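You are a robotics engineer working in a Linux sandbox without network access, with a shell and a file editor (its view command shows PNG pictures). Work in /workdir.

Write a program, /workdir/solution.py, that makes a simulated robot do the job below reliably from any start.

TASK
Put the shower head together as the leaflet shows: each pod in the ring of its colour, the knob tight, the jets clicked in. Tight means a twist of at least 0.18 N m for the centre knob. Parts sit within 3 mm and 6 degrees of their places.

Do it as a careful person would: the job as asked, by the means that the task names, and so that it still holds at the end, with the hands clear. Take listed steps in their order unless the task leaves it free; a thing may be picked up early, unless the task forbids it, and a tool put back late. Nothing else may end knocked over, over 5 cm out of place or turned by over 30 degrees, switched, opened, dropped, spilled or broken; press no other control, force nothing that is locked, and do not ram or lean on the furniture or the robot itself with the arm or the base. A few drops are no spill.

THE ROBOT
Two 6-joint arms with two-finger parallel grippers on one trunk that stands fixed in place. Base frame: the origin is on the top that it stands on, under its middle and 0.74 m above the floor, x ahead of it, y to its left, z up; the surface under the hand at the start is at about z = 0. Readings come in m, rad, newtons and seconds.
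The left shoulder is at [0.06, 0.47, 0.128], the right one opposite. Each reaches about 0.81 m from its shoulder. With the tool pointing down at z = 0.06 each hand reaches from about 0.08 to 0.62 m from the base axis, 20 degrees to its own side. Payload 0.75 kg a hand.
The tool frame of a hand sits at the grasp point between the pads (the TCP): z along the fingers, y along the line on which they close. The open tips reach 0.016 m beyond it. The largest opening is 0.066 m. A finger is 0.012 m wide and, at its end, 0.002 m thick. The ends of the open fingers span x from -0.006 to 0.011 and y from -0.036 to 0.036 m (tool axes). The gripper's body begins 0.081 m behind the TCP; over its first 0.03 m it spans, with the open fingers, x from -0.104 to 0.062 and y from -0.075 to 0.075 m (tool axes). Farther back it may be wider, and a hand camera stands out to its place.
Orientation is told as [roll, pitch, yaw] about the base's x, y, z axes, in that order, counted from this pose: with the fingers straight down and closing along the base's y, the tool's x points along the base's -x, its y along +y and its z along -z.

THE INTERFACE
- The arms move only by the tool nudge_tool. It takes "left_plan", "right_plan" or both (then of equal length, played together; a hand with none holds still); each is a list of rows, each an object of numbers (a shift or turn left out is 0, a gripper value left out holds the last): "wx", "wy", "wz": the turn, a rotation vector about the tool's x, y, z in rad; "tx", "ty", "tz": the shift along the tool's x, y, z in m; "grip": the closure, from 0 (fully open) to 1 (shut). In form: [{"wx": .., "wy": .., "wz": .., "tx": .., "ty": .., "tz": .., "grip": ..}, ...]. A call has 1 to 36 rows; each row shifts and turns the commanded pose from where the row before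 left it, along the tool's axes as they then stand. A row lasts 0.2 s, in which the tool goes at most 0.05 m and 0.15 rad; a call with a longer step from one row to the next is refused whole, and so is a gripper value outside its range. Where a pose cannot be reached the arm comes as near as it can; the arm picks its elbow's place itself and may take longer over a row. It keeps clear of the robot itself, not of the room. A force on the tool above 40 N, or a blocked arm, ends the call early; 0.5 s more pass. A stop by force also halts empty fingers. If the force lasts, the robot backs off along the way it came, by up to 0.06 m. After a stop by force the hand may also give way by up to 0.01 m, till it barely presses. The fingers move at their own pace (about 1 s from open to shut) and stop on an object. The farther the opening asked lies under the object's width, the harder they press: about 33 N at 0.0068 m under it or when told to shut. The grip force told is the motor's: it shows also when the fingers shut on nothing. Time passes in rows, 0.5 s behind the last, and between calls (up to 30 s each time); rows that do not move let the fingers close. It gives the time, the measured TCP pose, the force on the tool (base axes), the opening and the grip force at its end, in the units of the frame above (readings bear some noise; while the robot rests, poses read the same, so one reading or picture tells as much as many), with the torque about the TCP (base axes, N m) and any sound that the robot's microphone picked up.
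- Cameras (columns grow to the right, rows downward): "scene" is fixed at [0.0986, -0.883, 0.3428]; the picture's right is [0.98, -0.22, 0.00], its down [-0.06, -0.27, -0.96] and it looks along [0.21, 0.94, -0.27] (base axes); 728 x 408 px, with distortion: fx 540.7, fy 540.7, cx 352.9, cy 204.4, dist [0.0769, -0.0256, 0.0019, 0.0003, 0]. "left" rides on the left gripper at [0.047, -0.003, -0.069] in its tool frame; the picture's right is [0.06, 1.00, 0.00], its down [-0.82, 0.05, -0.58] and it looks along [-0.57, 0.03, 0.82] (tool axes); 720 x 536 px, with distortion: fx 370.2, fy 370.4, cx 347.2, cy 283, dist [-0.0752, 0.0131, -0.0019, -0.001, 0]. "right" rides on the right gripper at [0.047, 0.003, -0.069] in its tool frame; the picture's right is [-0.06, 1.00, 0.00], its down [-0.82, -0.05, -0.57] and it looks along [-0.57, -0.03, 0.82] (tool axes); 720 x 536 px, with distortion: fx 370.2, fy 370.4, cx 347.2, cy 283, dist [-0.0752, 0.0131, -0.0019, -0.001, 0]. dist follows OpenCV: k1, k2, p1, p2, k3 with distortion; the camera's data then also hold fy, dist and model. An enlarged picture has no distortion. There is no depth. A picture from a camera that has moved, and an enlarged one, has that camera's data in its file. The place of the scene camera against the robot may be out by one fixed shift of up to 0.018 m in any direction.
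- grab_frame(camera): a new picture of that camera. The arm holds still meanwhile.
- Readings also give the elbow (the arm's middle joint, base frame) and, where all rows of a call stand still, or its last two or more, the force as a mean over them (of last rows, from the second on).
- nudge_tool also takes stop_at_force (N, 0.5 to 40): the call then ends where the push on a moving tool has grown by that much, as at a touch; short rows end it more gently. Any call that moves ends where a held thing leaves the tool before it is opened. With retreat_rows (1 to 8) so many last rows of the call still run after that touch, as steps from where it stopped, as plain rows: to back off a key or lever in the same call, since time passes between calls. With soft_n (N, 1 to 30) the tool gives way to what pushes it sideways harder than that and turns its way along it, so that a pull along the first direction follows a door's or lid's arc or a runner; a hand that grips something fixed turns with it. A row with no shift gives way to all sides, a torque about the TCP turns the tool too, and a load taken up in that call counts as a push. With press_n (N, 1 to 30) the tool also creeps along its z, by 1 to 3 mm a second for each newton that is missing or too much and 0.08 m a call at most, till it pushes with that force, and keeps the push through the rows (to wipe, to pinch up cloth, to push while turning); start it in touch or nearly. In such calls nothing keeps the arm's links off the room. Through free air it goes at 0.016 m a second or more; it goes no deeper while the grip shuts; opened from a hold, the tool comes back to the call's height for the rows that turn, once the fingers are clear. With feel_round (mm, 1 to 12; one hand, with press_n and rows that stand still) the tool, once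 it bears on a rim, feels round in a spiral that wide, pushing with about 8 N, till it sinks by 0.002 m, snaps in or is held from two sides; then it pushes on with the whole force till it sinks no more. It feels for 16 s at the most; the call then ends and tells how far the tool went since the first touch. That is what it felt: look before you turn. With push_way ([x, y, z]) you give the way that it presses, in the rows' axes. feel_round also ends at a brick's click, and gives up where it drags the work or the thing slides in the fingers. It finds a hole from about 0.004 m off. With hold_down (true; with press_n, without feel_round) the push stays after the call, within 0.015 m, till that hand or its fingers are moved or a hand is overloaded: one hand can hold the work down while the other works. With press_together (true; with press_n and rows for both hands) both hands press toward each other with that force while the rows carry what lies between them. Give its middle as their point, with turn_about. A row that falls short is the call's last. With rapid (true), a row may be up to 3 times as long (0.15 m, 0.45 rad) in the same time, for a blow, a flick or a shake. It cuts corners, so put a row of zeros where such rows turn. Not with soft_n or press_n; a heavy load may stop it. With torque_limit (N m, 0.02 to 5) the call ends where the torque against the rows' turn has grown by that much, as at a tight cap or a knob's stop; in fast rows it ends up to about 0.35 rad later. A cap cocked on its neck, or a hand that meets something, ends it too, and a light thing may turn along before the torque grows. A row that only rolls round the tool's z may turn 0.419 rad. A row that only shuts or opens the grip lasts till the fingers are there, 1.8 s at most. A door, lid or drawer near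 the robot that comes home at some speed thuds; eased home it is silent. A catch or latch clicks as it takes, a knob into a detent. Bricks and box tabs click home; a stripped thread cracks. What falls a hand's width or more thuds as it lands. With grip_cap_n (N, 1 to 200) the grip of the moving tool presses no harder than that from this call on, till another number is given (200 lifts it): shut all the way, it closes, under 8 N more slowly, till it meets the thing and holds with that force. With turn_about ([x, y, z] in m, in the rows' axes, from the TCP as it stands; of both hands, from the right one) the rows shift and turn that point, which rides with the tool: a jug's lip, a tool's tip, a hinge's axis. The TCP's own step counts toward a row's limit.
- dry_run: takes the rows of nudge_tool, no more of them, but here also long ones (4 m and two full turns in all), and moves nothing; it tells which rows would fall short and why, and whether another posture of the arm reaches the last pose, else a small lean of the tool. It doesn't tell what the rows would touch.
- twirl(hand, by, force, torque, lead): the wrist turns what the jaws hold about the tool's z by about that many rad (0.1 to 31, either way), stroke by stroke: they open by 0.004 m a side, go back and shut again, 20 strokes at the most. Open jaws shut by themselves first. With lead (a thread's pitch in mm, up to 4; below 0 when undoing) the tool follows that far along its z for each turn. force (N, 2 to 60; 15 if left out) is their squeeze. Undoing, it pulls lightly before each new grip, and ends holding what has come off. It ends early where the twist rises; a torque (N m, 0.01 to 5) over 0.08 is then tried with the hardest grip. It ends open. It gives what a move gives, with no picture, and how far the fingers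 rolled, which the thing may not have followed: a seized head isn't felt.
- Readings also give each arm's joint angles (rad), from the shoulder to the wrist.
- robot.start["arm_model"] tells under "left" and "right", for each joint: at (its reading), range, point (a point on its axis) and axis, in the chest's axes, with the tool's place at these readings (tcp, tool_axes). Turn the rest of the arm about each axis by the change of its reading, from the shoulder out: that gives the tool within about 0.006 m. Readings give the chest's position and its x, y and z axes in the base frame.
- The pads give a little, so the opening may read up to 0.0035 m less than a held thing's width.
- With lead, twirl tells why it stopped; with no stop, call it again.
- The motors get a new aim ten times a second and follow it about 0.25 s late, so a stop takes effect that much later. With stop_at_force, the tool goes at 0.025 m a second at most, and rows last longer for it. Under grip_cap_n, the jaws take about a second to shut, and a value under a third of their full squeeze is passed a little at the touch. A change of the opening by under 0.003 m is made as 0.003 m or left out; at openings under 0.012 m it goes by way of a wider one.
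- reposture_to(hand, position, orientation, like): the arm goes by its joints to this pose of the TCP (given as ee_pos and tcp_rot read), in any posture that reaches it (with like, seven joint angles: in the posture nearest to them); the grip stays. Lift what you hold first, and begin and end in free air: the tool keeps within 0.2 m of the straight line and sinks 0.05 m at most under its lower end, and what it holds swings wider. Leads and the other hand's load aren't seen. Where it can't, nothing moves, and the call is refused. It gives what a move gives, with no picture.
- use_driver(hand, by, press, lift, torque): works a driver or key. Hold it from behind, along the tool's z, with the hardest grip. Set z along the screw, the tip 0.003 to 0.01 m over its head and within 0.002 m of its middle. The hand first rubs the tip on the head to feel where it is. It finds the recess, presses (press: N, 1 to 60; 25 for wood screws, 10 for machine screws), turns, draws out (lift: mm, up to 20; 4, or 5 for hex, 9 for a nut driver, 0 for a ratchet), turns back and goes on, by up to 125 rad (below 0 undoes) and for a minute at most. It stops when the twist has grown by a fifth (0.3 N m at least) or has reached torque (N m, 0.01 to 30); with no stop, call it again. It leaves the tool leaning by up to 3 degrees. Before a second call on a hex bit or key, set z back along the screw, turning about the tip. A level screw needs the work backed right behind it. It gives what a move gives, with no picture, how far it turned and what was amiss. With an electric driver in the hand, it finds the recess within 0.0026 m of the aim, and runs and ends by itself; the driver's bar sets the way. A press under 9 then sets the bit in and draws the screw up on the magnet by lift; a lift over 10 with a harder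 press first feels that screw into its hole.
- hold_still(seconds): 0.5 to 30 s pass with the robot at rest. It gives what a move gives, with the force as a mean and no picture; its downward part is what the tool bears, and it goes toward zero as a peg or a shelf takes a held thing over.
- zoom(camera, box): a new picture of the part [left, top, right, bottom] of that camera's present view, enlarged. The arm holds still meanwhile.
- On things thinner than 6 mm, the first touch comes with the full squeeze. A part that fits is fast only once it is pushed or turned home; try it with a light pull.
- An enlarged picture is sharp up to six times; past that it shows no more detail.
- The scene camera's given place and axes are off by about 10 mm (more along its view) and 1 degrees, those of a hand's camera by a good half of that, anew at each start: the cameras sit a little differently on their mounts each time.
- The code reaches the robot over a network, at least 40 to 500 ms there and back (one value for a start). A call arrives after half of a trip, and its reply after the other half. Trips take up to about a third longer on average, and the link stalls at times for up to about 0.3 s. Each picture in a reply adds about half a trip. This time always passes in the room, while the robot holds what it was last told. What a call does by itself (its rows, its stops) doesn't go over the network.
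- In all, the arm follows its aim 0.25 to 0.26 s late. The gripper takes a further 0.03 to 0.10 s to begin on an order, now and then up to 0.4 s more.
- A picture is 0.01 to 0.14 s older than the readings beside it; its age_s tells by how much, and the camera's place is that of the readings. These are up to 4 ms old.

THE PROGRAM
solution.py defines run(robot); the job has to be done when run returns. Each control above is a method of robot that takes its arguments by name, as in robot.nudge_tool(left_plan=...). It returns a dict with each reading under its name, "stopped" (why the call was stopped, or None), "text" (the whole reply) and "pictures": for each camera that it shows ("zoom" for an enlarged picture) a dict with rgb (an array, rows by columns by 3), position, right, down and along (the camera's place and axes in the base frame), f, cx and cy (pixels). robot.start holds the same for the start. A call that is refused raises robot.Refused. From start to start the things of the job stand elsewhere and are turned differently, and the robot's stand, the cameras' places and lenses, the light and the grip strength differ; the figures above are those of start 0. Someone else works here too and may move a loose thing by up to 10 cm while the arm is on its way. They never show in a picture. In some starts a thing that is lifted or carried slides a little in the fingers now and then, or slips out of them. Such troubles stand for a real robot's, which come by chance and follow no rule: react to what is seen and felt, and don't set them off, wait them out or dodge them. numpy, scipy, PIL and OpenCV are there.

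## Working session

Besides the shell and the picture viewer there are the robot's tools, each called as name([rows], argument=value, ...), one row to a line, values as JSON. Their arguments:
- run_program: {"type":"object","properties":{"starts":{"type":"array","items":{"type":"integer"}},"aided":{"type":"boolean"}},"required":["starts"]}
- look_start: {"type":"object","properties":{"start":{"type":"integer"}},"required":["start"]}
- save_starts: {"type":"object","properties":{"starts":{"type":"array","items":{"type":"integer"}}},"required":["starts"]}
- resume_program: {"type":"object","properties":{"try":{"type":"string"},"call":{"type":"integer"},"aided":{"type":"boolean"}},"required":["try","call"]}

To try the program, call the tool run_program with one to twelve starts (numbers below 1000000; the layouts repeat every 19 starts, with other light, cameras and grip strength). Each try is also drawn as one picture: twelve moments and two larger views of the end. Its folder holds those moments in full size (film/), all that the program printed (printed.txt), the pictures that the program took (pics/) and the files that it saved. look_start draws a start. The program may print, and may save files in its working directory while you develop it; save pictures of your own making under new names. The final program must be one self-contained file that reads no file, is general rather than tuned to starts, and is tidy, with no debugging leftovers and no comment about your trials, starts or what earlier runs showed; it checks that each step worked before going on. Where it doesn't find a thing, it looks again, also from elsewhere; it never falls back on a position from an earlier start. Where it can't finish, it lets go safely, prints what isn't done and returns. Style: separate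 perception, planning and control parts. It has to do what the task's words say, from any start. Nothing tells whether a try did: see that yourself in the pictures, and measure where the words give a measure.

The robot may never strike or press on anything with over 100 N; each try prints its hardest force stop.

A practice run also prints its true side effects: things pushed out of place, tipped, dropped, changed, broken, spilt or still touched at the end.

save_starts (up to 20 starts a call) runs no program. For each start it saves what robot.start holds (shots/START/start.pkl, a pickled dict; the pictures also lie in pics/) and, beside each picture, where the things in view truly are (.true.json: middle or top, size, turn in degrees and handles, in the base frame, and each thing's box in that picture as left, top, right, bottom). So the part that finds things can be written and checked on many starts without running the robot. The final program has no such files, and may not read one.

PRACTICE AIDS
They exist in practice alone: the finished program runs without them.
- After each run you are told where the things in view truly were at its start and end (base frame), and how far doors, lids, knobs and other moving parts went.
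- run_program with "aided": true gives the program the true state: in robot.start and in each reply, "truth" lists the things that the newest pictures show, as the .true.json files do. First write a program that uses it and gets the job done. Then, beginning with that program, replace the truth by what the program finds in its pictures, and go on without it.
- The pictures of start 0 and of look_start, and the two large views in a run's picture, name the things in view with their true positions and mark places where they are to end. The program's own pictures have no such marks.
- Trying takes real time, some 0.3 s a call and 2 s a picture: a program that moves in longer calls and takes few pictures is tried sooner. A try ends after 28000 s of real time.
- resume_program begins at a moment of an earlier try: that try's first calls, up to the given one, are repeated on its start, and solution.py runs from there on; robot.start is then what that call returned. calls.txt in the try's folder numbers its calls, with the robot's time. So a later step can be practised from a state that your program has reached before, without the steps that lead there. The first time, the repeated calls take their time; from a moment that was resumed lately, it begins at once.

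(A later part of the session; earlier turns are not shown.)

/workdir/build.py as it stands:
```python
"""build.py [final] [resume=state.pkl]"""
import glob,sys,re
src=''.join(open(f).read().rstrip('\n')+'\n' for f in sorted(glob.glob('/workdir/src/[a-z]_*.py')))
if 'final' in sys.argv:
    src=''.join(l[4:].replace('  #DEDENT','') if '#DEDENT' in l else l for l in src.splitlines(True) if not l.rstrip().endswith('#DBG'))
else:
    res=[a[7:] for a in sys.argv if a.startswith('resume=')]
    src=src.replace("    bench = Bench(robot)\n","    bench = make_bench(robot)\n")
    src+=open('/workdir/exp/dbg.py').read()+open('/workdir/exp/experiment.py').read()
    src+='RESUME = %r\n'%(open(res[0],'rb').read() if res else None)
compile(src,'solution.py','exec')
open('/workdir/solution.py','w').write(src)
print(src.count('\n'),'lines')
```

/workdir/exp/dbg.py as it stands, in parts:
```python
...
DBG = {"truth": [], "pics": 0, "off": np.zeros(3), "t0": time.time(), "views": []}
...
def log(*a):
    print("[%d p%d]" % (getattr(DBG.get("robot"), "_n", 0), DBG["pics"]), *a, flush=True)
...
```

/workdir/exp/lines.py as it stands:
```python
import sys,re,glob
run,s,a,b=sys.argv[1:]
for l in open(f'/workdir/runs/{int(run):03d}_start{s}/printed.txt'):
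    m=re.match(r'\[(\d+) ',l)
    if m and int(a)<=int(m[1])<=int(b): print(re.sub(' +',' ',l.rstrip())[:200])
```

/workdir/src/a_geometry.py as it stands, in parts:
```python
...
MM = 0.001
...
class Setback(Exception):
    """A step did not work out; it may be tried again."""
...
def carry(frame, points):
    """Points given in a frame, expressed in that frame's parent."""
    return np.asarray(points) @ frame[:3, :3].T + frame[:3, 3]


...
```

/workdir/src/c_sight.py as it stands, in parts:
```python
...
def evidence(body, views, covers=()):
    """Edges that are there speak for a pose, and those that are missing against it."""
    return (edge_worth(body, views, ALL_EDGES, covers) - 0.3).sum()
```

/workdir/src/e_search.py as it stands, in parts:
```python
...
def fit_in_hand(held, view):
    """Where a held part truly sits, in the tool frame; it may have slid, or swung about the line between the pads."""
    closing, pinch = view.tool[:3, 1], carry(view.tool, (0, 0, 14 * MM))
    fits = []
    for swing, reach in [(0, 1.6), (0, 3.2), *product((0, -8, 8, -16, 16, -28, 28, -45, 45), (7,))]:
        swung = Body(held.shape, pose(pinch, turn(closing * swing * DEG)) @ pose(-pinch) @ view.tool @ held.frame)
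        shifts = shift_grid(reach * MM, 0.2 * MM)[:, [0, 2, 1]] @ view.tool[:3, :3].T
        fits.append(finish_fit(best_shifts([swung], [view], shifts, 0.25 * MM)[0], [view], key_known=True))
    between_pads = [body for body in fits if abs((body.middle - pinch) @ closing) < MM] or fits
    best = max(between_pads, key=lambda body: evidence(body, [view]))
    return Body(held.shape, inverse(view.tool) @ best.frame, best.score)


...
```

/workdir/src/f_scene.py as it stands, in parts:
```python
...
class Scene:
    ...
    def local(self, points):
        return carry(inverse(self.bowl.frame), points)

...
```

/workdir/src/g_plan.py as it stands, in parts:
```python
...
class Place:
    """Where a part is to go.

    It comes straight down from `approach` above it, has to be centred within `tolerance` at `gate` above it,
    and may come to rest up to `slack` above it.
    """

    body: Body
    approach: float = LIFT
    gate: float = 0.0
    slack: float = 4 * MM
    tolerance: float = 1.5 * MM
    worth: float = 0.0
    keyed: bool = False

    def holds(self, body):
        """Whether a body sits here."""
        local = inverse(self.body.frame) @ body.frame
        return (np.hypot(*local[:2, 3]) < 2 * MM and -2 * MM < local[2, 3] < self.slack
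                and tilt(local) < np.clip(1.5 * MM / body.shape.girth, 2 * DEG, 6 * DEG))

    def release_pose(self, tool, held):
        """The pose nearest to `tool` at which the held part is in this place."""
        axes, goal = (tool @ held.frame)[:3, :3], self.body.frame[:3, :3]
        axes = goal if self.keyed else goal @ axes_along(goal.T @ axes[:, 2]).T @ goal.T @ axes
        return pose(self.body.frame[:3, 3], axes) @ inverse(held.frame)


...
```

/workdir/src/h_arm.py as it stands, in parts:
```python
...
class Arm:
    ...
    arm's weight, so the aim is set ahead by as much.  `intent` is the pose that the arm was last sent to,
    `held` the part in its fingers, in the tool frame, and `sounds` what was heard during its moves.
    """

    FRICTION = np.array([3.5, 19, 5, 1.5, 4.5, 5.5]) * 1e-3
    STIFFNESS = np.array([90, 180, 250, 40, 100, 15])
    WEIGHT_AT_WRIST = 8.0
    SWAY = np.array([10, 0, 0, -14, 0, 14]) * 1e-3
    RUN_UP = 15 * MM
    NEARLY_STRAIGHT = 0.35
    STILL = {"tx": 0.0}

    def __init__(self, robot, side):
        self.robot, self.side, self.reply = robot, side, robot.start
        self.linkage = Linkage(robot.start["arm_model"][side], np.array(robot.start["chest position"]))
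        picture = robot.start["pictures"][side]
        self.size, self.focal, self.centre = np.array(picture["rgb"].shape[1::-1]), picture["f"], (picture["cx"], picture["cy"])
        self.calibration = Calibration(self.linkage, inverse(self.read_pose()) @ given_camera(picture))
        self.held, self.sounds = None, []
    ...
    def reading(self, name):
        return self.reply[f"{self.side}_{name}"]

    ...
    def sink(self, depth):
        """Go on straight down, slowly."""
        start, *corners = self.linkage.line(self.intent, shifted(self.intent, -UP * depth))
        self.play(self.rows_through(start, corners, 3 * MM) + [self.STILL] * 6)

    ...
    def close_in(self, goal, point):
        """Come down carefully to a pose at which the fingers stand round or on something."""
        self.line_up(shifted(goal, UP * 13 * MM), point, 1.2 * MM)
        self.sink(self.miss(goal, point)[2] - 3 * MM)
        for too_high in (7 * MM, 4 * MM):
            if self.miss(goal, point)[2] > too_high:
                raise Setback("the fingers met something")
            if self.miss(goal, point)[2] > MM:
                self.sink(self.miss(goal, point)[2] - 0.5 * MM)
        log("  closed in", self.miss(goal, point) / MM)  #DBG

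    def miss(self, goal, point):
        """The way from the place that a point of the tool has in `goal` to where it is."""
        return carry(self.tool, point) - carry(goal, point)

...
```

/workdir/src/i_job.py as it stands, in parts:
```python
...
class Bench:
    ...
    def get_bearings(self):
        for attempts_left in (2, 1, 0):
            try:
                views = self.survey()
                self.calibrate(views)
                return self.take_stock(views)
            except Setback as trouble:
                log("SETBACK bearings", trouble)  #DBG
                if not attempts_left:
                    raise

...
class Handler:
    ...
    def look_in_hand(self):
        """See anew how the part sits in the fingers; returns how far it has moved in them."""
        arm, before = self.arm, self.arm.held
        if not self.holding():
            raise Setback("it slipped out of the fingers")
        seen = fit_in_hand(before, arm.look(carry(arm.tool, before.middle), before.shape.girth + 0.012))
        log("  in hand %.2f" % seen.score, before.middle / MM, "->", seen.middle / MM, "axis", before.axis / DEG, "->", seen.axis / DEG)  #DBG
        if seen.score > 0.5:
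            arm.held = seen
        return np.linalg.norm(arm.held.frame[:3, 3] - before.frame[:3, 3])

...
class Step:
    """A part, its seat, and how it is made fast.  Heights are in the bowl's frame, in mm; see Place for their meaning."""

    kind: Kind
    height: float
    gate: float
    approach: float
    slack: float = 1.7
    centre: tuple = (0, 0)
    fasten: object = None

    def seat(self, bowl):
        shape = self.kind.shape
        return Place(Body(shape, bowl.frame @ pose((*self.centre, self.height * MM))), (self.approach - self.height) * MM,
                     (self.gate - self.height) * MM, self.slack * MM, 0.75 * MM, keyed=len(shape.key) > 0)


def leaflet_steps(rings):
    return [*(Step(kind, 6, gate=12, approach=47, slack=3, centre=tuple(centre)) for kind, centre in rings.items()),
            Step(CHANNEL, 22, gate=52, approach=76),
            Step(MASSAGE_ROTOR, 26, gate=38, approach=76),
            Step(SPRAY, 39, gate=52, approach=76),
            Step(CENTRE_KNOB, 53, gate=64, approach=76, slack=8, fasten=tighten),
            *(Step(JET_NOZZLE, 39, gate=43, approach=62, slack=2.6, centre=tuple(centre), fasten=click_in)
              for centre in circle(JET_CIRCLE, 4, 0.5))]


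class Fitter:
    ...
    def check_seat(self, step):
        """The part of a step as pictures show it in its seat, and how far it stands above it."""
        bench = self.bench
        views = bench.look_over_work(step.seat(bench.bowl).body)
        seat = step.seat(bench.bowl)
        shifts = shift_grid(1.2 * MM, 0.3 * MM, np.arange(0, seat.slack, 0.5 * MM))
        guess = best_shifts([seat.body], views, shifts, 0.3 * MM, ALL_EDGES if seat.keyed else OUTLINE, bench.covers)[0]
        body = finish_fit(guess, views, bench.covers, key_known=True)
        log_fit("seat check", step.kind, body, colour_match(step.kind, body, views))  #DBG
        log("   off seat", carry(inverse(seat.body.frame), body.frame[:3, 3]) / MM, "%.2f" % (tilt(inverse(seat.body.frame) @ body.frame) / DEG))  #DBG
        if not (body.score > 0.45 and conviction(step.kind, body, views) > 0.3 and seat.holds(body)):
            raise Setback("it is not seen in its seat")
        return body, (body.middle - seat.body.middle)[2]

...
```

```bash
cd /workdir; python exp/lines.py 17 11 128 142; for s in 0 1 3 5 9 11; do echo == $s; python - $s <<'EOF'
import sys,re
L=[re.sub(' +',' ',l.rstrip()) for l in open(f'/workdir/runs/017_start{sys.argv[1]}/printed.txt')]
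insp=err=closed=gap=None
for l in L:
    if 'inspect' in l: insp=' '.join(l.split()[3:5])
    if 'errand' in l: err=re.search(r'errand (\w+) (\w+).*(psi \d+)',l).groups()
    if 'line_up' in l: lu=l.split('line_up')[1]
    if 'closed in' in l: closed=l.split('closed in')[1]; lu0=lu
    if '] gap' in l and 'EXP' not in l: gap=l.split('gap')[1]
    if 'in hand' in l and gap:
        print(l.split()[0],insp,*err,'|',lu0.split()[-1],'|',closed,'|',gap,'|',l.split('in hand')[1].split('axis')[0]); gap=None
EOF
done
```

```text
[131 p53] inspect left white pod score 0.80 col 0.80 [169.16 177.48 8.54] tilt 0.2 | truth off [-7.84 2.48 0.54] tilt 0 bear -1.3
[131 p53] errand right SEAT merit -6.9 open 36 psi 20 slant 20 t=371
[134 p54] hover 0.53 [-0.2 -0.4 0. ]
[136 p54] line_up [-0.13 -0.15 0.01] yaw -0.17 elbow 0.46
[138 p54] closed in [-0.63 0.11 -1.46]
[139 p54] gap 20.4 22.0 31.7 [ 0.12 0.99 -2.43]
[142 p55] in hand 0.90 [ 1.17 0. 12.42] -> [ 3.45 0.21 10.28] axis [ 20.08 -0. -53.66] -> [ 19.42 0.51 -53.9 ]
== 0
[111 left flow left to psi 0 | 0.94 |  [ 0.59 -0.7 0.53] |  12.5 14.0 33.0 [ 0.19 -1.51 -0.46] |  0.89 [ 3.01 0. 16.03] -> [ 3.28 -0.14 16.14] 
[137 right flow right SEAT psi 0 | 1.12 |  [0.59 1.25 0.52] |  12.5 14.0 32.7 [0.59 1.45 0.52] |  0.82 [ 4.32 0. 17.01] -> [ 3.78 -0.22 17.35] 
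[165 right white right SEAT psi 10 | 1.16 |  [ 0.29 0.04 -0. ] |  20.5 22.0 33.3 [ 0.19 0.04 -0.1 ] |  0.79 [ 3.68 0. 15.81] -> [ 3.44 -0.21 15.33] 
[195 right black right SEAT psi 10 | 0.91 |  [ 0.72 -0.32 -1.57] |  20.5 22.0 32.9 [ 0.22 -0.73 -1.67] |  0.84 [ 3.81 0. 14.12] -> [ 3.49 -0.22 16.05] 
[224 left brown left to psi 0 | 1.97 |  [-0.09 -0.35 0.61] |  20.5 22.0 33.1 [-0.02 -0.42 -0.38] |  0.88 [ 3.16 0. 16.12] -> [ 3.58 -0.05 17.46] 
[249 right brown right SEAT psi 10 | 0.90 |  [ 1.11 0.52 -0.04] |  20.5 22.0 33.4 [ 1.11 0.82 -0.54] |  0.88 [ 3.05 0. 15.5 ] -> [ 2.54 -0.23 15.82] 
[282 left channel left to psi 0 | 1.29 |  [ 1.04 -0.64 -0.35] |  18.2 20.0 32.7 [ 0.54 -0.95 -0.85] |  0.88 [ 2.4 0. 14.64] -> [ 2.28 -0.16 14.35] 
[309 left channel right SEAT psi 0 | 0.64 |  [0.46 0.55 0.19] |  18.8 20.0 33.0 [ 0.36 -1.05 -0.01] |  0.85 [ 2.78 0. 15.49] -> [ 2.74 -0.27 16.96] 
[346 left rotor left to psi 0 | 1.23 |  [-0.93 -0.57 0.73] |  44.9 46.0 33.2 [-0.62 -1.51 0.43] |  0.86 [ 3.96 0. 13.92] -> [ 4.26 -0.12 13.58] 
[371 right rotor right SEAT psi 0 | 1.17 |  [-0.26 1.13 0.28] |  44.9 46.0 32.8 [-0.47 1.46 0.07] |  0.85 [ 4.25 0. 13.56] -> [ 4.06 -0.24 13.1 ] 
[403 right spray right SEAT psi 0 | 1.63 |  [-0.08 -0.97 -0.11] |  21.8 24.0 32.8 [-1.1 -1.66 -0.59] |  0.83 [ 1.53 0. 16.91] -> [ 1.49 -0.27 16.66] 
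[437 right centre right SEAT psi 0 | 1.61 |  [ 0.33 0.15 -0.22] |  28.7 29.0 33.1 [ 0.2 0.32 -0.87] |  0.79 [ 0.12 0. 11.12] -> [-0.25 -0.21 10.84] 
[546 right jet right SEAT psi 0 | 1.49 |  [ 0.7 -0.01 -0.32] |  11.6 13.0 32.3 [ 0.62 -0.65 -0.49] |  0.85 [ 1.69 0. 15. ] -> [ 2.01 -0.24 14.79] 
[588 right jet right SEAT psi 0 | 1.98 |  [0.29 0.04 0.42] |  11.6 13.0 33.0 [ 0.27 -0.07 0.22] |  0.87 [ 3.08 0. 15.73] -> [ 3.07 -0.16 15.38] 
[634 right jet right SEAT psi 0 | 1.88 |  [0.67 0.1 0.72] |  11.6 13.0 33.0 [0.63 0.04 0.1 ] |  0.85 [ 3.45 0. 15.6 ] -> [ 2.96 -0.21 15.77] 
[682 right jet right SEAT psi 0 | 1.68 |  [0.47 0.43 0.17] |  11.6 13.0 32.6 [ 0.32 0.24 -0.34] |  0.87 [ 3.47 0. 15.15] -> [ 3.12 -0.21 14.86] 
== 1
[113 right flow right SEAT psi 0 | 1.35 |  [-0.11 0.03 -1.3 ] |  12.6 14.0 27.7 [-0.26 0.03 -1.32] |  0.84 [ 3.24 0. 15.18] -> [ 2.34 0.4 15.84] 
[143 left white left to psi 140 | 0.98 |  [-0.07 -0.01 0.7 ] |  20.4 22.0 28.0 [ 0.12 -0.51 0.5 ] |  0.87 [ 1.23 0. 13.8 ] -> [ 0.58 0.2 14.38] 
[169 right white right to psi 90 | 1.14 |  [0.24 1. 0.11] |  20.4 22.0 28.0 [ 0.29 0.83 -1.89] |  0.83 [2.61 0. 9.61] -> [2. 0.41 9.74] 
[196 right white right to psi 50 | 0.61 |  [0.92 0.56 0.86] |  20.4 22.0 27.9 [0.61 0.28 0.53] |  0.85 [ 5. 0. 13.85] -> [ 4.68 0.48 13.01] 
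[224 right white right to psi 50 | 0.60 |  [ 0.56 -0.28 0.1 ] |  20.4 22.0 27.7 [ 0.18 -0.18 -0.21] |  0.88 [ 4.81 0. 12.73] -> [ 4.51 0.37 12.73] 
[247 right white right SEAT psi 10 | 1.63 |  [-1.37 0.8 -0.58] |  20.7 22.0 27.9 [-0.92 0.96 -0.9 ] |  0.82 [ 3.93 0. 14.97] -> [ 3.87 0.44 14.31] 
[283 left black right SEAT psi 20 | 0.54 |  [-0.2 0.4 2.38] |  20.7 22.0 28.0 [-0.88 0.9 1.58] |  0.87 [ 4.97 0. 16.66] -> [ 4.88 0.4 15.59] 
[312 left brown left to psi 0 | 1.94 |  [ 1.47 -1.9 -0.23] |  20.7 22.0 27.9 [ 1.27 -2.16 -0.32] |  0.89 [ 5.01 0. 16.18] -> [ 5.09 0.17 16.2 ] 
[336 right brown right SEAT psi 10 | 0.90 |  [ 0.8 0.78 -0.83] |  20.7 22.0 27.7 [ 0.81 0.55 -1.32] |  0.88 [ 3.21 0. 14.72] -> [ 2.69 0.4 14.84] 
[369 left channel left to psi 0 | 1.57 |  [-0.57 1.02 0.29] |  18.3 20.0 28.1 [-0.54 0.26 0.17] |  0.84 [ 2.49 0. 15.67] -> [ 2.28 0.12 16.39] 
[398 left channel right SEAT psi 0 | 0.59 |  [ 0.27 -0.24 -1.97] |  18.9 20.0 27.9 [-0.53 0.88 -1.97] |  0.88 [ 2.83 0. 13.54] -> [ 3.08 0.36 12.19] 
[430 right rotor right SEAT psi 0 | 0.55 |  [ 0.53 0.87 -0.43] |  45.0 46.0 27.9 [ 0.3 -0.07 -2.22] |  0.81 [ 3.12 0. 11.28] -> [ 3.27 0.4 10.96] 
[462 right spray right SEAT psi 0 | 1.77 |  [ 1.86 0.81 -0.08] |  21.9 24.0 27.8 [ 1.6 0.8 -0.89] |  0.88 [ 4.4 0. 16.58] -> [ 4.16 0.38 16.39] 
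[491 right centre right SEAT psi 0 | 2.06 |  [ 0.83 -0.4 0.92] |  28.8 29.0 28.1 [ 0.53 -0.5 0.62] |  0.73 [ 0.35 0. 12.62] -> [-0.07 0.39 12.65] 
[600 right jet right SEAT psi 10 | 2.30 |  [0.52 0.56 0.74] |  11.7 13.0 27.8 [0.62 0.97 0.75] |  0.88 [ 4.59 0. 17.72] -> [ 4.55 0.41 16.88] 
[639 right jet right SEAT psi 0 | 2.09 |  [1.73 0.27 0.13] |  11.4 13.0 28.0 [1.63 0.77 0.13] |  0.88 [ 4.48 0. 15.6 ] -> [ 4.39 0.42 15.93] 
[683 left jet right SEAT psi 20 | 0.57 |  [0.3 1.7 0.11] |  11.7 13.0 27.9 [0.12 2.98 0.1 ] |  0.88 [ 5.75 0. 16.21] -> [ 6.09 0.4 14.48] 
[732 right jet right SEAT psi 0 | 1.72 |  [ 0.09 -0.07 0.38] |  11.7 13.0 27.9 [-0.13 0.22 -0.21] |  0.88 [ 2.78 0. 15.29] -> [ 2.82 0.41 15.09] 
== 3
[111 right flow right SEAT psi 10 | 0.69 |  [ 0.16 0.36 -0.86] |  12.5 14.0 33.2 [ 0.46 -0.17 -1.96] |  0.86 [ 3.59 0. 15.95] -> [ 3.74 0.25 17.1 ] 
[140 left white left to psi 0 | 2.30 |  [ 0.53 -0.7 0.58] |  20.6 22.0 33.0 [ 0.33 -1.01 0.38] |  0.88 [ 3.8 0. 16.88] -> [ 4.25 -0.18 16.55] 
[168 right white right SEAT psi 10 | 1.35 |  [-0.22 -0.17 -1.09] |  20.6 22.0 33.3 [-0.7 -0.05 -1.39] |  0.83 [ 3.41 0. 14.55] -> [ 3.57 0.27 15.21] 
[207 left black left to psi 0 | 2.19 |  [0.91 0.74 0.5 ] |  20.3 22.0 32.8 [0.37 0.65 0.22] |  0.87 [ 2.68 0. 16.72] -> [ 2.78 -0.18 17.23] 
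[230 right black right SEAT psi 10 | 1.34 |  [0.42 0.69 0.44] |  20.3 22.0 33.1 [0.25 0.93 0.04] |  0.86 [ 4.83 0. 15.75] -> [ 5.35 0.25 21.33] 
[273 left brown right SEAT psi 10 | 0.59 |  [0.84 0.79 0.37] |  20.3 22.0 32.7 [1.74 0.59 0.37] |  0.86 [ 4.84 0. 16.08] -> [ 5.27 0.24 16.45] 
[306 left channel left to psi 0 | 1.90 |  [ 0.66 -0.73 0.44] |  18.3 20.0 33.3 [ 0.16 -0.57 -0.68] |  0.85 [ 3.23 0. 14.82] -> [ 3.65 -0.3 14.85] 
[331 right channel right SEAT psi 10 | 1.00 |  [0.66 1.11 0.35] |  18.0 20.0 32.9 [-0.4 1.32 -0.92] |  0.86 [ 4.89 0. 16.29] -> [ 5.08 0.24 16.72] 
[365 left rotor left to psi 0 | 1.18 |  [ 0.77 -0.56 0.92] |  44.7 46.0 32.9 [ 0.59 -0.38 0.5 ] |  0.88 [ 2.61 0. 14. ] -> [ 2.87 -0.25 14.47] 
[390 right rotor right SEAT psi 10 | 1.37 |  [0.71 1.39 0.93] |  44.7 46.0 32.3 [ 0.36 1.22 -0.77] |  0.88 [ 4.66 0. 14.23] -> [ 4.34 0.27 14.87] 
[423 right spray right SEAT psi 10 | 1.54 |  [-0.47 -0.02 0.12] |  22.9 24.0 32.9 [-0.57 -0.23 -0.18] |  0.85 [ 3.26 0. 17.33] -> [ 3.56 0.23 17.49] 
[454 right centre right SEAT psi 0 | 1.94 |  [1.31 0.05 0.24] |  28.7 29.0 32.5 [1.31 0.05 0.24] |  0.80 [ 1.13 0. 12.25] -> [ 1.39 0.23 12.78] 
[587 left jet right SEAT psi 20 | 0.80 |  [-0.57 0.94 -0.73] |  11.3 13.0 33.4 [ 0.42 0.21 -1.43] |  0.89 [ 4.23 0. 15.14] -> [ 4.15 0.22 15.45] 
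[653 right jet right SEAT psi 10 | 1.75 |  [ 0.61 0.25 -1.1 ] |  11.6 13.0 33.2 [ 0.73 0.13 -1.11] |  0.88 [ 3.86 0. 15.97] -> [ 4.31 0.29 17.45] 
[694 right jet right SEAT psi 0 | 1.89 |  [0.1 0.25 0.44] |  11.6 13.0 33.1 [-0.63 0.22 -1.05] |  0.87 [ 2.61 0. 14.45] -> [ 3.17 0.28 14.34] 
[737 right jet right to psi 40 | 2.05 |  [-0.13 -0.21 0.32] |  11.6 13.0 33.2 [-0.93 -0.31 0.12] |  0.84 [ 1.22 0. 15.8 ] -> [ 1.3 -0.16 19.14] 
[763 right jet right SEAT psi 10 | 1.96 |  [-1.01 1.16 -0.21] |  11.6 13.0 32.9 [-0.95 0.73 -0.74] |  0.88 [ 4.02 0. 16.32] -> [ 4.01 0.23 16.19] 
== 5
[112 right flow right SEAT psi 0 | 1.44 |  [0.7 0.73 0.38] |  12.6 14.0 27.6 [ 0.6 0.23 -0.82] |  0.78 [ 3.03 0. 15.68] -> [ 3.41 -0.17 15.42] 
[140 right white right SEAT psi 10 | 0.99 |  [ 0.33 -0.51 -0.61] |  20.5 22.0 27.4 [ 0.02 -0.44 -1.01] |  0.82 [ 3.56 0. 14.92] -> [ 3.33 -0.18 14.94] 
[169 left black right SEAT psi 10 | 0.61 |  [-0.29 1.6 0.1 ] |  20.5 22.0 28.1 [-0.59 1.31 -1.6 ] |  0.79 [ 5.09 0. 14.03] -> [ 4.93 -0.19 13.47] 
[199 left brown left to psi 40 | 2.24 |  [-0.47 -0.71 0.24] |  20.5 22.0 28.6 [-0.82 -0.61 -0.28] |  0.89 [ 0.5 0. 14.01] -> [ 0.14 0.14 14.68] 
[223 right brown right SEAT psi 10 | 0.91 |  [-0.25 -0.62 -1.97] |  20.5 22.0 27.0 [ 0.15 -0.51 -2.27] |  0.83 [ 2.07 0. 13.57] -> [ 1.92 -0.17 13.73] 
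[254 left channel left to psi 0 | 1.42 |  [ 1.27 -1.3 -0.26] |  18.2 20.0 27.6 [ 1.15 -0.77 -1.87] |  0.89 [ 4.22 0. 13.63] -> [ 4.24 0.09 14.08] 
[281 right channel right SEAT psi 0 | 1.17 |  [0.36 1.42 0.74] |  18.2 20.0 27.6 [ 0.15 0.66 -0.97] |  0.85 [ 2.9 0. 14.53] -> [ 3.41 -0.25 14.72] 
[313 right rotor right SEAT psi 20 | 0.66 |  [0.99 0.32 0.52] |  44.8 46.0 27.9 [0.67 0.63 0.22] |  0.82 [ 4.46 0. 14.86] -> [ 4.52 -0.19 14.91] 
[343 right spray right SEAT psi 0 | 1.45 |  [1.47 0.86 0. ] |  22.0 24.0 28.4 [ 0.95 0.56 -1.2 ] |  0.84 [ 3.54 0. 16.3 ] -> [ 3.31 -0.24 15.98] 
[376 right centre right SEAT psi 0 | 1.56 |  [ 0.37 0.21 -0.11] |  29.0 29.0 28.2 [-0.27 0.5 -1.12] |  0.75 [-0.1 0. 10.88] -> [ 0.37 -0.19 10.12] 
[490 right jet right SEAT psi 10 | 1.48 |  [0.53 0.55 0.26] |  11.3 13.0 28.3 [-0.09 1.25 -0.24] |  0.87 [ 4.14 0. 16.81] -> [ 4.48 -0.19 16.11] 
[533 right jet right SEAT psi 0 | 2.02 |  [0.87 0.13 0.42] |  11.5 13.0 28.4 [1.07 0.13 0.42] |  0.84 [ 3.84 0. 15.93] -> [ 3.81 -0.07 15.36] 
[575 right jet right SEAT psi 0 | 2.12 |  [-0.42 0.16 0.25] |  11.3 13.0 27.8 [-0.32 0.86 -0.05] |  0.86 [ 3.11 0. 15.45] -> [ 3.38 -0.19 15.32] 
[617 right jet right SEAT psi 0 | 1.97 |  [-0.21 0.3 0.31] |  11.3 13.0 28.1 [-0.74 -0.05 0.02] |  0.85 [ 2.56 0. 15.51] -> [ 2.41 -0.18 14.99] 
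== 9
[112 right flow right SEAT psi 10 | 0.74 |  [ 0.76 0.35 -0.39] |  12.7 14.0 32.9 [ 0.65 -0.47 -2.02] |  0.83 [ 3.88 0. 13.84] -> [ 3.48 0.14 13.73] 
[150 right flow right SEAT psi 10 | 0.61 |  [0.54 1.04 0.09] |  12.4 14.0 32.2 [ 0.45 1.04 -0.42] |  0.83 [ 1.57 0. 15.35] -> [ 1.35 0.09 15.45] 
[182 left white right SEAT psi 10 | 0.42 |  [ 0.34 -0.28 -0.45] |  20.5 22.0 32.8 [-0.6 -0.84 -3.49] |  0.82 [ 1.42 0. 13.11] -> [ 1.14 0.07 12.85] 
[266 left black right SEAT psi 20 | 0.73 |  [0.05 0.11 0.64] |  20.5 22.0 32.6 [-1.16 1.14 -0.81] |  0.87 [ 4.38 0. 14.32] -> [ 4.42 0.09 13.58] 
[295 right brown right SEAT psi 10 | 1.79 |  [-0.02 1.3 -0.75] |  20.5 22.0 32.7 [-0.13 0.39 -2.16] |  0.86 [ 2.97 0. 13.84] -> [ 2.54 0.08 14.76] 
[327 left channel left to psi 0 | 1.26 |  [ 0.86 -0.76 0.96] |  18.9 20.0 32.7 [ 1.59 -0.96 0.45] |  0.89 [ 4.55 0. 15.94] -> [ 4.91 -0.15 15.13] 
[354 right channel right SEAT psi 0 | 1.14 |  [0.52 0.16 0.77] |  18.1 20.0 32.4 [-0.18 -0.24 -0.93] |  0.87 [ 2.94 0. 14.57] -> [ 2.49 0.03 14.29] 
[386 right rotor right SEAT psi 20 | 0.65 |  [0.93 1.15 0.93] |  44.8 46.0 32.7 [0.94 0.66 0.45] |  0.85 [ 4.99 0. 14.89] -> [ 4.84 0.07 14.7 ] 
[417 right spray right SEAT psi 0 | 1.45 |  [-0.12 -0.85 -0.86] |  22.7 24.0 32.5 [-0.13 -0.84 -0.87] |  0.87 [ 2.3 0. 14.63] -> [ 2.28 0.02 14.46] 
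[447 right centre right SEAT psi 0 | 1.63 |  [0.32 0.55 0.11] |  28.1 29.0 33.0 [ 0.17 0.53 -1.13] |  0.81 [ 0.08 0. 10.87] -> [-0.11 0.06 10.89] 
[557 right jet right SEAT psi 10 | 1.94 |  [-0.44 -0.02 0.62] |  11.6 13.0 32.8 [-0.54 0.28 0.22] |  0.85 [ 3.22 0. 17.43] -> [ 3.26 0.04 17.31] 
[603 right jet right SEAT psi 0 | 1.92 |  [1.03 0.54 0.58] |  11.3 13.0 32.5 [1.11 0.67 0.48] |  0.87 [ 4.14 0. 15.98] -> [ 3.94 0.12 16.28] 
[643 right jet right SEAT psi 0 | 1.87 |  [ 0.2 1.2 -0.1] |  11.3 13.0 33.2 [-0.01 0.48 -0.72] |  0.75 [ 3.82 0. 14.78] -> [ 3.35 0.1 14.85] 
[689 right jet right to psi 50 | 1.98 |  [ 1.9 -1.09 0.05] |  11.6 13.0 33.0 [ 2.3 -1.29 0.05] |  0.89 [ 6.45 0. 16.44] -> [ 6.46 0.11 16.03] 
[714 right jet right SEAT psi 0 | 1.81 |  [ 0.18 -0.5 0.07] |  11.6 13.0 33.0 [-0.2 -1. -0.52] |  0.84 [ 2.76 0. 14.98] -> [ 2.5 0.16 14.85] 
== 11
[112 right flow right SEAT psi 10 | 0.52 |  [-0.6 -0.64 1.53] |  12.5 14.0 32.1 [-0.46 0.28 1.32] |  0.86 [ 3.74 0. 17.25] -> [ 3.48 0.18 17.34] 
[142 left white right SEAT psi 20 | 0.46 |  [-0.63 0.11 -1.46] |  20.4 22.0 31.7 [ 0.12 0.99 -2.43] |  0.90 [ 1.17 0. 12.42] -> [ 3.45 0.21 10.28] 
[206 left white right SEAT psi 20 | 0.42 |  [0.59 1.03 0.15] |  20.4 22.0 31.9 [ 0.11 1.25 -0.03] |  0.89 [ 0.46 0. 14.73] -> [ 1.58 0.29 12.48] 
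[238 left black left to psi 0 | 1.93 |  [ 0.35 -0.64 0.23] |  20.4 22.0 32.3 [ 0.24 -0. -0.49] |  0.86 [ 3.38 0. 16.01] -> [ 3.27 0.08 16.29] 
[264 right black right SEAT psi 10 | 1.35 |  [ 0.54 -0.2 0.84] |  20.4 22.0 32.1 [ 0. -0.28 -0.11] |  0.83 [ 3.61 0. 15.81] -> [ 2.61 0.27 16.26] 
[296 left brown right SEAT psi 20 | 0.62 |  [0.63 0.38 0.01] |  20.4 22.0 31.4 [ 1.63 0.51 -0.99] |  0.89 [ 1.27 0. 13.99] -> [ 1.84 0.3 12.97] 
[329 left channel left to psi 0 | 1.79 |  [-0.44 -1.12 0.23] |  18.1 20.0 31.7 [-0.85 -1.09 0.05] |  0.86 [ 3.88 0. 15.35] -> [ 3.98 -0.01 14.77] 
[359 right channel right SEAT psi 10 | 0.62 |  [0.61 0.17 0.15] |  18.2 20.0 31.6 [ 0.02 -0.3 -3.91] |  0.88 [ 2.54 0. 13.67] -> [ 1.03 0.24 13.73] 
[392 right rotor right SEAT psi 20 | 0.70 |  [ 0.7 0.89 -0.1 ] |  44.8 46.0 32.4 [ 0.61 0.98 -1.8 ] |  0.84 [ 3.83 0. 12.93] -> [ 3.28 0.26 12.58] 
[426 right spray right SEAT psi 0 | 1.51 |  [-0.89 -0.01 0.65] |  22.8 24.0 31.8 [-0.25 0.5 0.55] |  0.88 [ 2.91 0. 16.05] -> [ 2.78 0.22 16.04] 
[465 right centre right SEAT psi 0 | 2.27 |  [ 0.64 -0.69 0.54] |  28.7 29.0 31.7 [ 0.89 -1.21 0.05] |  0.75 [ 0.82 0. 12.48] -> [ 0.77 0.26 12.51] 
[576 right jet right SEAT psi 10 | 1.62 |  [ 0.84 -0.93 0.85] |  11.3 13.0 31.9 [ 0.69 -1.01 -0.12] |  0.88 [ 4.4 0. 16.88] -> [ 4.69 0.27 16.56] 
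[616 right jet right SEAT psi 0 | 2.14 |  [-0.22 -0.66 0.5 ] |  11.5 13.0 32.2 [-0.82 -0.28 0.1 ] |  0.88 [ 2.28 0. 15.6 ] -> [ 2.33 0.26 14.82] 
[659 right jet right SEAT psi 0 | 2.00 |  [-0.98 0.28 0.36] |  11.8 13.0 32.1 [-0.88 0.91 0.03] |  0.84 [ 2.06 0. 15.46] -> [ 1.79 0.2 14.89] 
[706 right jet right SEAT psi 10 | 0.71 |  [ 0.07 -0.2 -0.57] |  11.3 13.0 32.1 [ 0.02 0.6 -1.68] |  0.88 [ 3.64 0. 15.43] -> [ 3.39 0.19 15.69] 
```

```bash
cd /workdir; python - <<'EOF'
def sub(p,a,b):
    s=open(p).read(); assert s.count(a)==1,(p,a,s.count(a)); open(p,'w').write(s.replace(a,b))
sub('src/e_search.py','''    best = max(between_pads, key=lambda body: evidence(body, [view]))
''','''    expected = carry(view.tool, held.middle)
    best = max(between_pads, key=lambda body: evidence(body, [view]) * max(1 - np.linalg.norm(body.middle - expected) / (25 * MM), 0.84))
''')
sub('src/h_arm.py','''        for too_high in (7 * MM, 4 * MM):
            if self.miss(goal, point)[2] > too_high:
                raise Setback("the fingers met something")
            if self.miss(goal, point)[2] > MM:
                self.sink(self.miss(goal, point)[2] - 0.5 * MM)
''','''        for too_high in (10 * MM, 5 * MM, 3 * MM):
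            height = self.miss(goal, point)[2]
            if height > too_high or height > 4 * MM and self.reading("force")[2] > self.TOUCH:
                log("  met", height / MM, self.reading("force"))  #DBG
                raise Setback("the fingers met something")
            if height > 1.6 * MM:
                self.sink(min(height - MM, 4 * MM))
''')
sub('src/h_arm.py','''    RUN_UP = 15 * MM
''','''    RUN_UP = 15 * MM
    TOUCH = 5.0
''')
sub('src/g_plan.py','''    and may come to rest up to `slack` above it.
''','''    may be let go up to `slack` above it, and may stay up to `proud` above it.
''')
sub('src/g_plan.py','''    tolerance: float = 1.5 * MM
''','''    proud: float = 4 * MM
    tolerance: float = 1.5 * MM
''')
sub('src/g_plan.py','-2 * MM < local[2, 3] < self.slack','-2 * MM < local[2, 3] < self.proud')
sub('src/i_job.py','''    slack: float = 1.7
''','''    slack: float = 1.7
    proud: float = 2.0
''')
sub('src/i_job.py','self.slack * MM, 0.75 * MM','self.slack * MM, self.proud * MM, 0.75 * MM')
sub('src/i_job.py','slack=3, centre','slack=4, centre')
sub('src/i_job.py','slack=8, fasten','slack=8, proud=8, fasten')
sub('src/i_job.py','slack=2.6, centre','slack=2.6, proud=2.8, centre')
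sub('src/i_job.py','np.arange(0, seat.slack, 0.5 * MM)','np.arange(0, seat.proud + MM, 0.5 * MM)')
sub('src/i_job.py','''        if seen.score > 0.5:
            arm.held = seen
''','''        if seen.score > (0.5 if np.linalg.norm(seen.middle - before.middle) < 0.7 * MM else 0.62):
            arm.held = seen
''')
sub('src/i_job.py','''    except Setback as trouble:
        missing''','''    except (Setback, robot.Refused) as trouble:
        missing''')
EOF
sed -n '/def lower/,/return height() < place.slack/p' src/i_job.py; python build.py; cat src/f_scene.py
```

```text
    def lower(self, release, place):
        """Let the part down into its place, rocking it where it catches.  Returns whether it got there."""
        arm, foot = self.arm, self.arm.held.frame[:3, 3]
        rockings = list(ROCKING) if place.gate else []

        def height():
            return arm.miss(release, foot)[2]

        while height() > place.slack or not place.gate and height() > MM:
            before = height()
            arm.sink(min(8 * MM, before + 1.5 * MM))
            log("   sunk", arm.miss(release, foot) / MM, arm.reading("force"))  #DBG
            if place.slack < height() < before - 4 * MM:
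                continue
            arm.push(foot, 5 if place.gate else 1)
            caught = height()
            log("   pushed", arm.miss(release, foot) / MM, arm.reading("force"))  #DBG
            while rockings and height() > max(place.slack, caught - 1.5 * MM):
                arm.rock(foot, 3, *rockings.pop(0))
                log("   rocked", arm.miss(release, foot) / MM, arm.reading("force"))  #DBG
            if height() < place.slack or height() > min(caught, before - 2.5 * MM) - 1.5 * MM:
                break
            arm.catch_up(foot)
        return height() < place.slack
2233 lines


# =============================================================================
# Planning: the room that the hands have
# =============================================================================

class Box:
    """A block between two corners (mm), turned by `yaw` (degrees) about the bowl's axis."""

    def __init__(self, low, high, yaw=0):
        self.half = np.subtract(high, low) * MM / 2
        self.frame = pose(axes=turn(UP * yaw * DEG)) @ pose(np.add(high, low) * MM / 2)

    def beyond(self, points):
        return np.abs(carry(inverse(self.frame), points)) - self.half

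    def distance(self, points):
        beyond = self.beyond(points)
        return np.linalg.norm(np.maximum(beyond, 0), axis=-1) + np.minimum(beyond.max(axis=-1), 0)

    def corners(self):
        return carry(self.frame, np.array(list(product((-1, 1), repeat=3))) * self.half)


BOARD = Box((-190, -330, -12), (80, 330, 0))
RACK = Box((-153, -295, 0), (-127, -120, 6))
HANDLE_AND_CRADLE = [Box((-176, -14, 0), (-50, 14, 32)), Box((-137, -27, 0), (-113, 27, 18)),
                     *(Box((52, -10, 0), (68, 10, 18), yaw) for yaw in (-135, -60, 60, 135))]
BEYOND_THE_BOARD = Box((-400, 410, -50), (400, 900, 85))
ROBOT_COLUMNS = [((0.0, 0.0), 0.05), ((0.03, 0.47), 0.12), ((0.03, -0.47), 0.12)]


def prism_points(section, half_width, step=15 * MM):
    """Points round a prism along y, of a section given as (x, z) in mm."""
    rim = straight_edges([(x, 0, z) for x, z in section + section[:1]], step / MM).points
    rim = np.vstack([rim, [(x * MM, 0, z * MM) for x, z in section]])
    return np.vstack([rim + Y_AXIS * y for y in np.linspace(-half_width, half_width, int(2 * half_width / step) + 1)])


GRIPPER_BODY = np.vstack([
    prism_points([(33, -68), (50, -59), (61, -75), (66, -120), (45, -200), (-45, -200),
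                  (-108, -140), (-108, -103), (-90, -79)], 30 * MM, 20 * MM),
    prism_points([(34, -77), (34, -115), (-34, -115), (-34, -77)], 79 * MM, 25 * MM)])


def hand_points(gap):
    """Points on the hand's surface in the tool frame, close together toward the fingertips."""
    blends = np.array([((1 - u) * (1 - v), (1 - u) * v, u * (1 - v), u * v)
                       for u in np.linspace(0, 1, 5) for v in (0, 0.5, 1) if u in (0, 1) or v != 0.5])
    fingers = [blends @ (corners[:4] + (corners[4:] - corners[:4]) * share)
               for corners in finger_corners(gap) for share in np.linspace(0, 1, 18) ** 1.4]
    return np.vstack(fingers + [GRIPPER_BODY])


def surface_points(body):
    """Points on a body's rims, in the frame that its pose is given in."""
    rings = [np.c_[circle(radius, 20), np.full(20, height)] for radius, height in body.shape.bulk]
    return carry(body.frame, np.vstack(rings))


@dataclass
class Scene:
    """The bowl, which tells where the board and all that is fixed on it stand, and the parts.

    All of them may be out by `doubt`.
    """

    bowl: Body
    parts: list = field(default_factory=list)
    doubt: float = 0.0

    def local(self, points):
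        return carry(inverse(self.bowl.frame), points)

    def having(self, *bodies):
        return Scene(self.bowl, self.parts + list(bodies), self.doubt)

    def without(self, body):
        return Scene(self.bowl, [part for part in self.parts if part is not body], self.doubt)

    def clearance(self, points):
        """How far points keep from everything solid; it is not told beyond Shape.SURROUND."""
        room = min(Shape.SURROUND, *((np.hypot(*(points[:, :2] - centre).T) - radius).min() for centre, radius in ROBOT_COLUMNS))
        points = points[points[:, 2] < 0.11 + self.doubt]
        if not len(points):
            return room
        local = self.local(points)
        gaps = [local[:, 2].min() + BOARD_TOP] + [box.distance(local).min() for box in (BOARD, RACK, *HANDLE_AND_CRADLE)]
        low, high = points.min(axis=0), points.max(axis=0)
        for body in (self.bowl, *self.parts):
            if np.linalg.norm(np.clip(body.middle, low, high) - body.middle) < 1.3 * body.shape.girth + Shape.SURROUND:
                gaps.append(body.shape.distance(carry(inverse(body.frame), points)).min())
        return min(room, min(gaps) - self.doubt)

    def trespass(self, points):
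        """How deep points go where the leaflet leans behind the board, or other things may lie beside it."""
        local = self.local(points)
        leaflet = (local[:, 0] - 0.095 - 0.26 * local[:, 2]).max()
        return max(0.0, max(leaflet, -BEYOND_THE_BOARD.distance(local).min()) + self.doubt)

    def floor(self, point):
        """The point on the board or the table under a point."""
        local = self.local(point) * (1, 1, 0)
        return carry(self.bowl.frame, local - UP * BOARD_TOP * (BOARD.distance(local) > 0))

    def rise_from_bowl(self, body):
        """How far a body has to go straight up to be free of the bowl and its post."""
        if apart(body.middle, self.bowl.middle) > BOWL.girth:
            return 0.0
        top = BOWL.height if apart(body.middle, self.bowl.middle) < body.shape.girth + 8 * MM else 39 * MM
        return top + 8 * MM - self.local(surface_points(body))[:, 2].min()

    def let_fall(self, body):
        """A body moved straight down till it meets something."""
        while self.clearance(surface_points(body)) > 0:
            body = Body(body.shape, shifted(body.frame, -UP * 2 * MM))
        return body

    def could_bear(self, body, tolerance):
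        """Whether a body rests on something, neither afloat nor sunk in."""
        return abs(self.clearance(surface_points(body))) < tolerance

    def room_at(self, spot):
        """How wide a circle round a spot on the floor is level and free."""
        local = self.local(spot) * (1, 1, 0)
        gaps = [abs(BOARD.beyond(local)[:2].max())] + [box.distance(local) for box in (RACK, *HANDLE_AND_CRADLE)]
        gaps += [apart(body.middle, spot) - body.shape.girth for body in (self.bowl, *self.parts)]
        return min(gaps + [apart(centre, spot) - radius - 0.03 for centre, radius in ROBOT_COLUMNS])

    def in_plain_view(self, point, eye):
        return self.clearance(point + unit(eye - point) * np.arange(0.025, 0.1, 0.004)[:, None]) + self.doubt > 0

    def hidden_share(self, body, eye):
        """How much of a body the bowl and the parts hide from the eye."""
        points = surface_points(body)
        return np.any([cover.hides(points, eye) for cover in (self.bowl, *self.parts)], axis=0).mean()

    def blot_out(self, view):
        """Take all that is here, with the handle and the cradle, out of what a view is searched for."""
        for box in HANDLE_AND_CRADLE:
            view.blot_out(carry(self.bowl.frame, box.corners()))
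        for body in (self.bowl, *self.parts):
            view.blot_out(surface_points(body))
```

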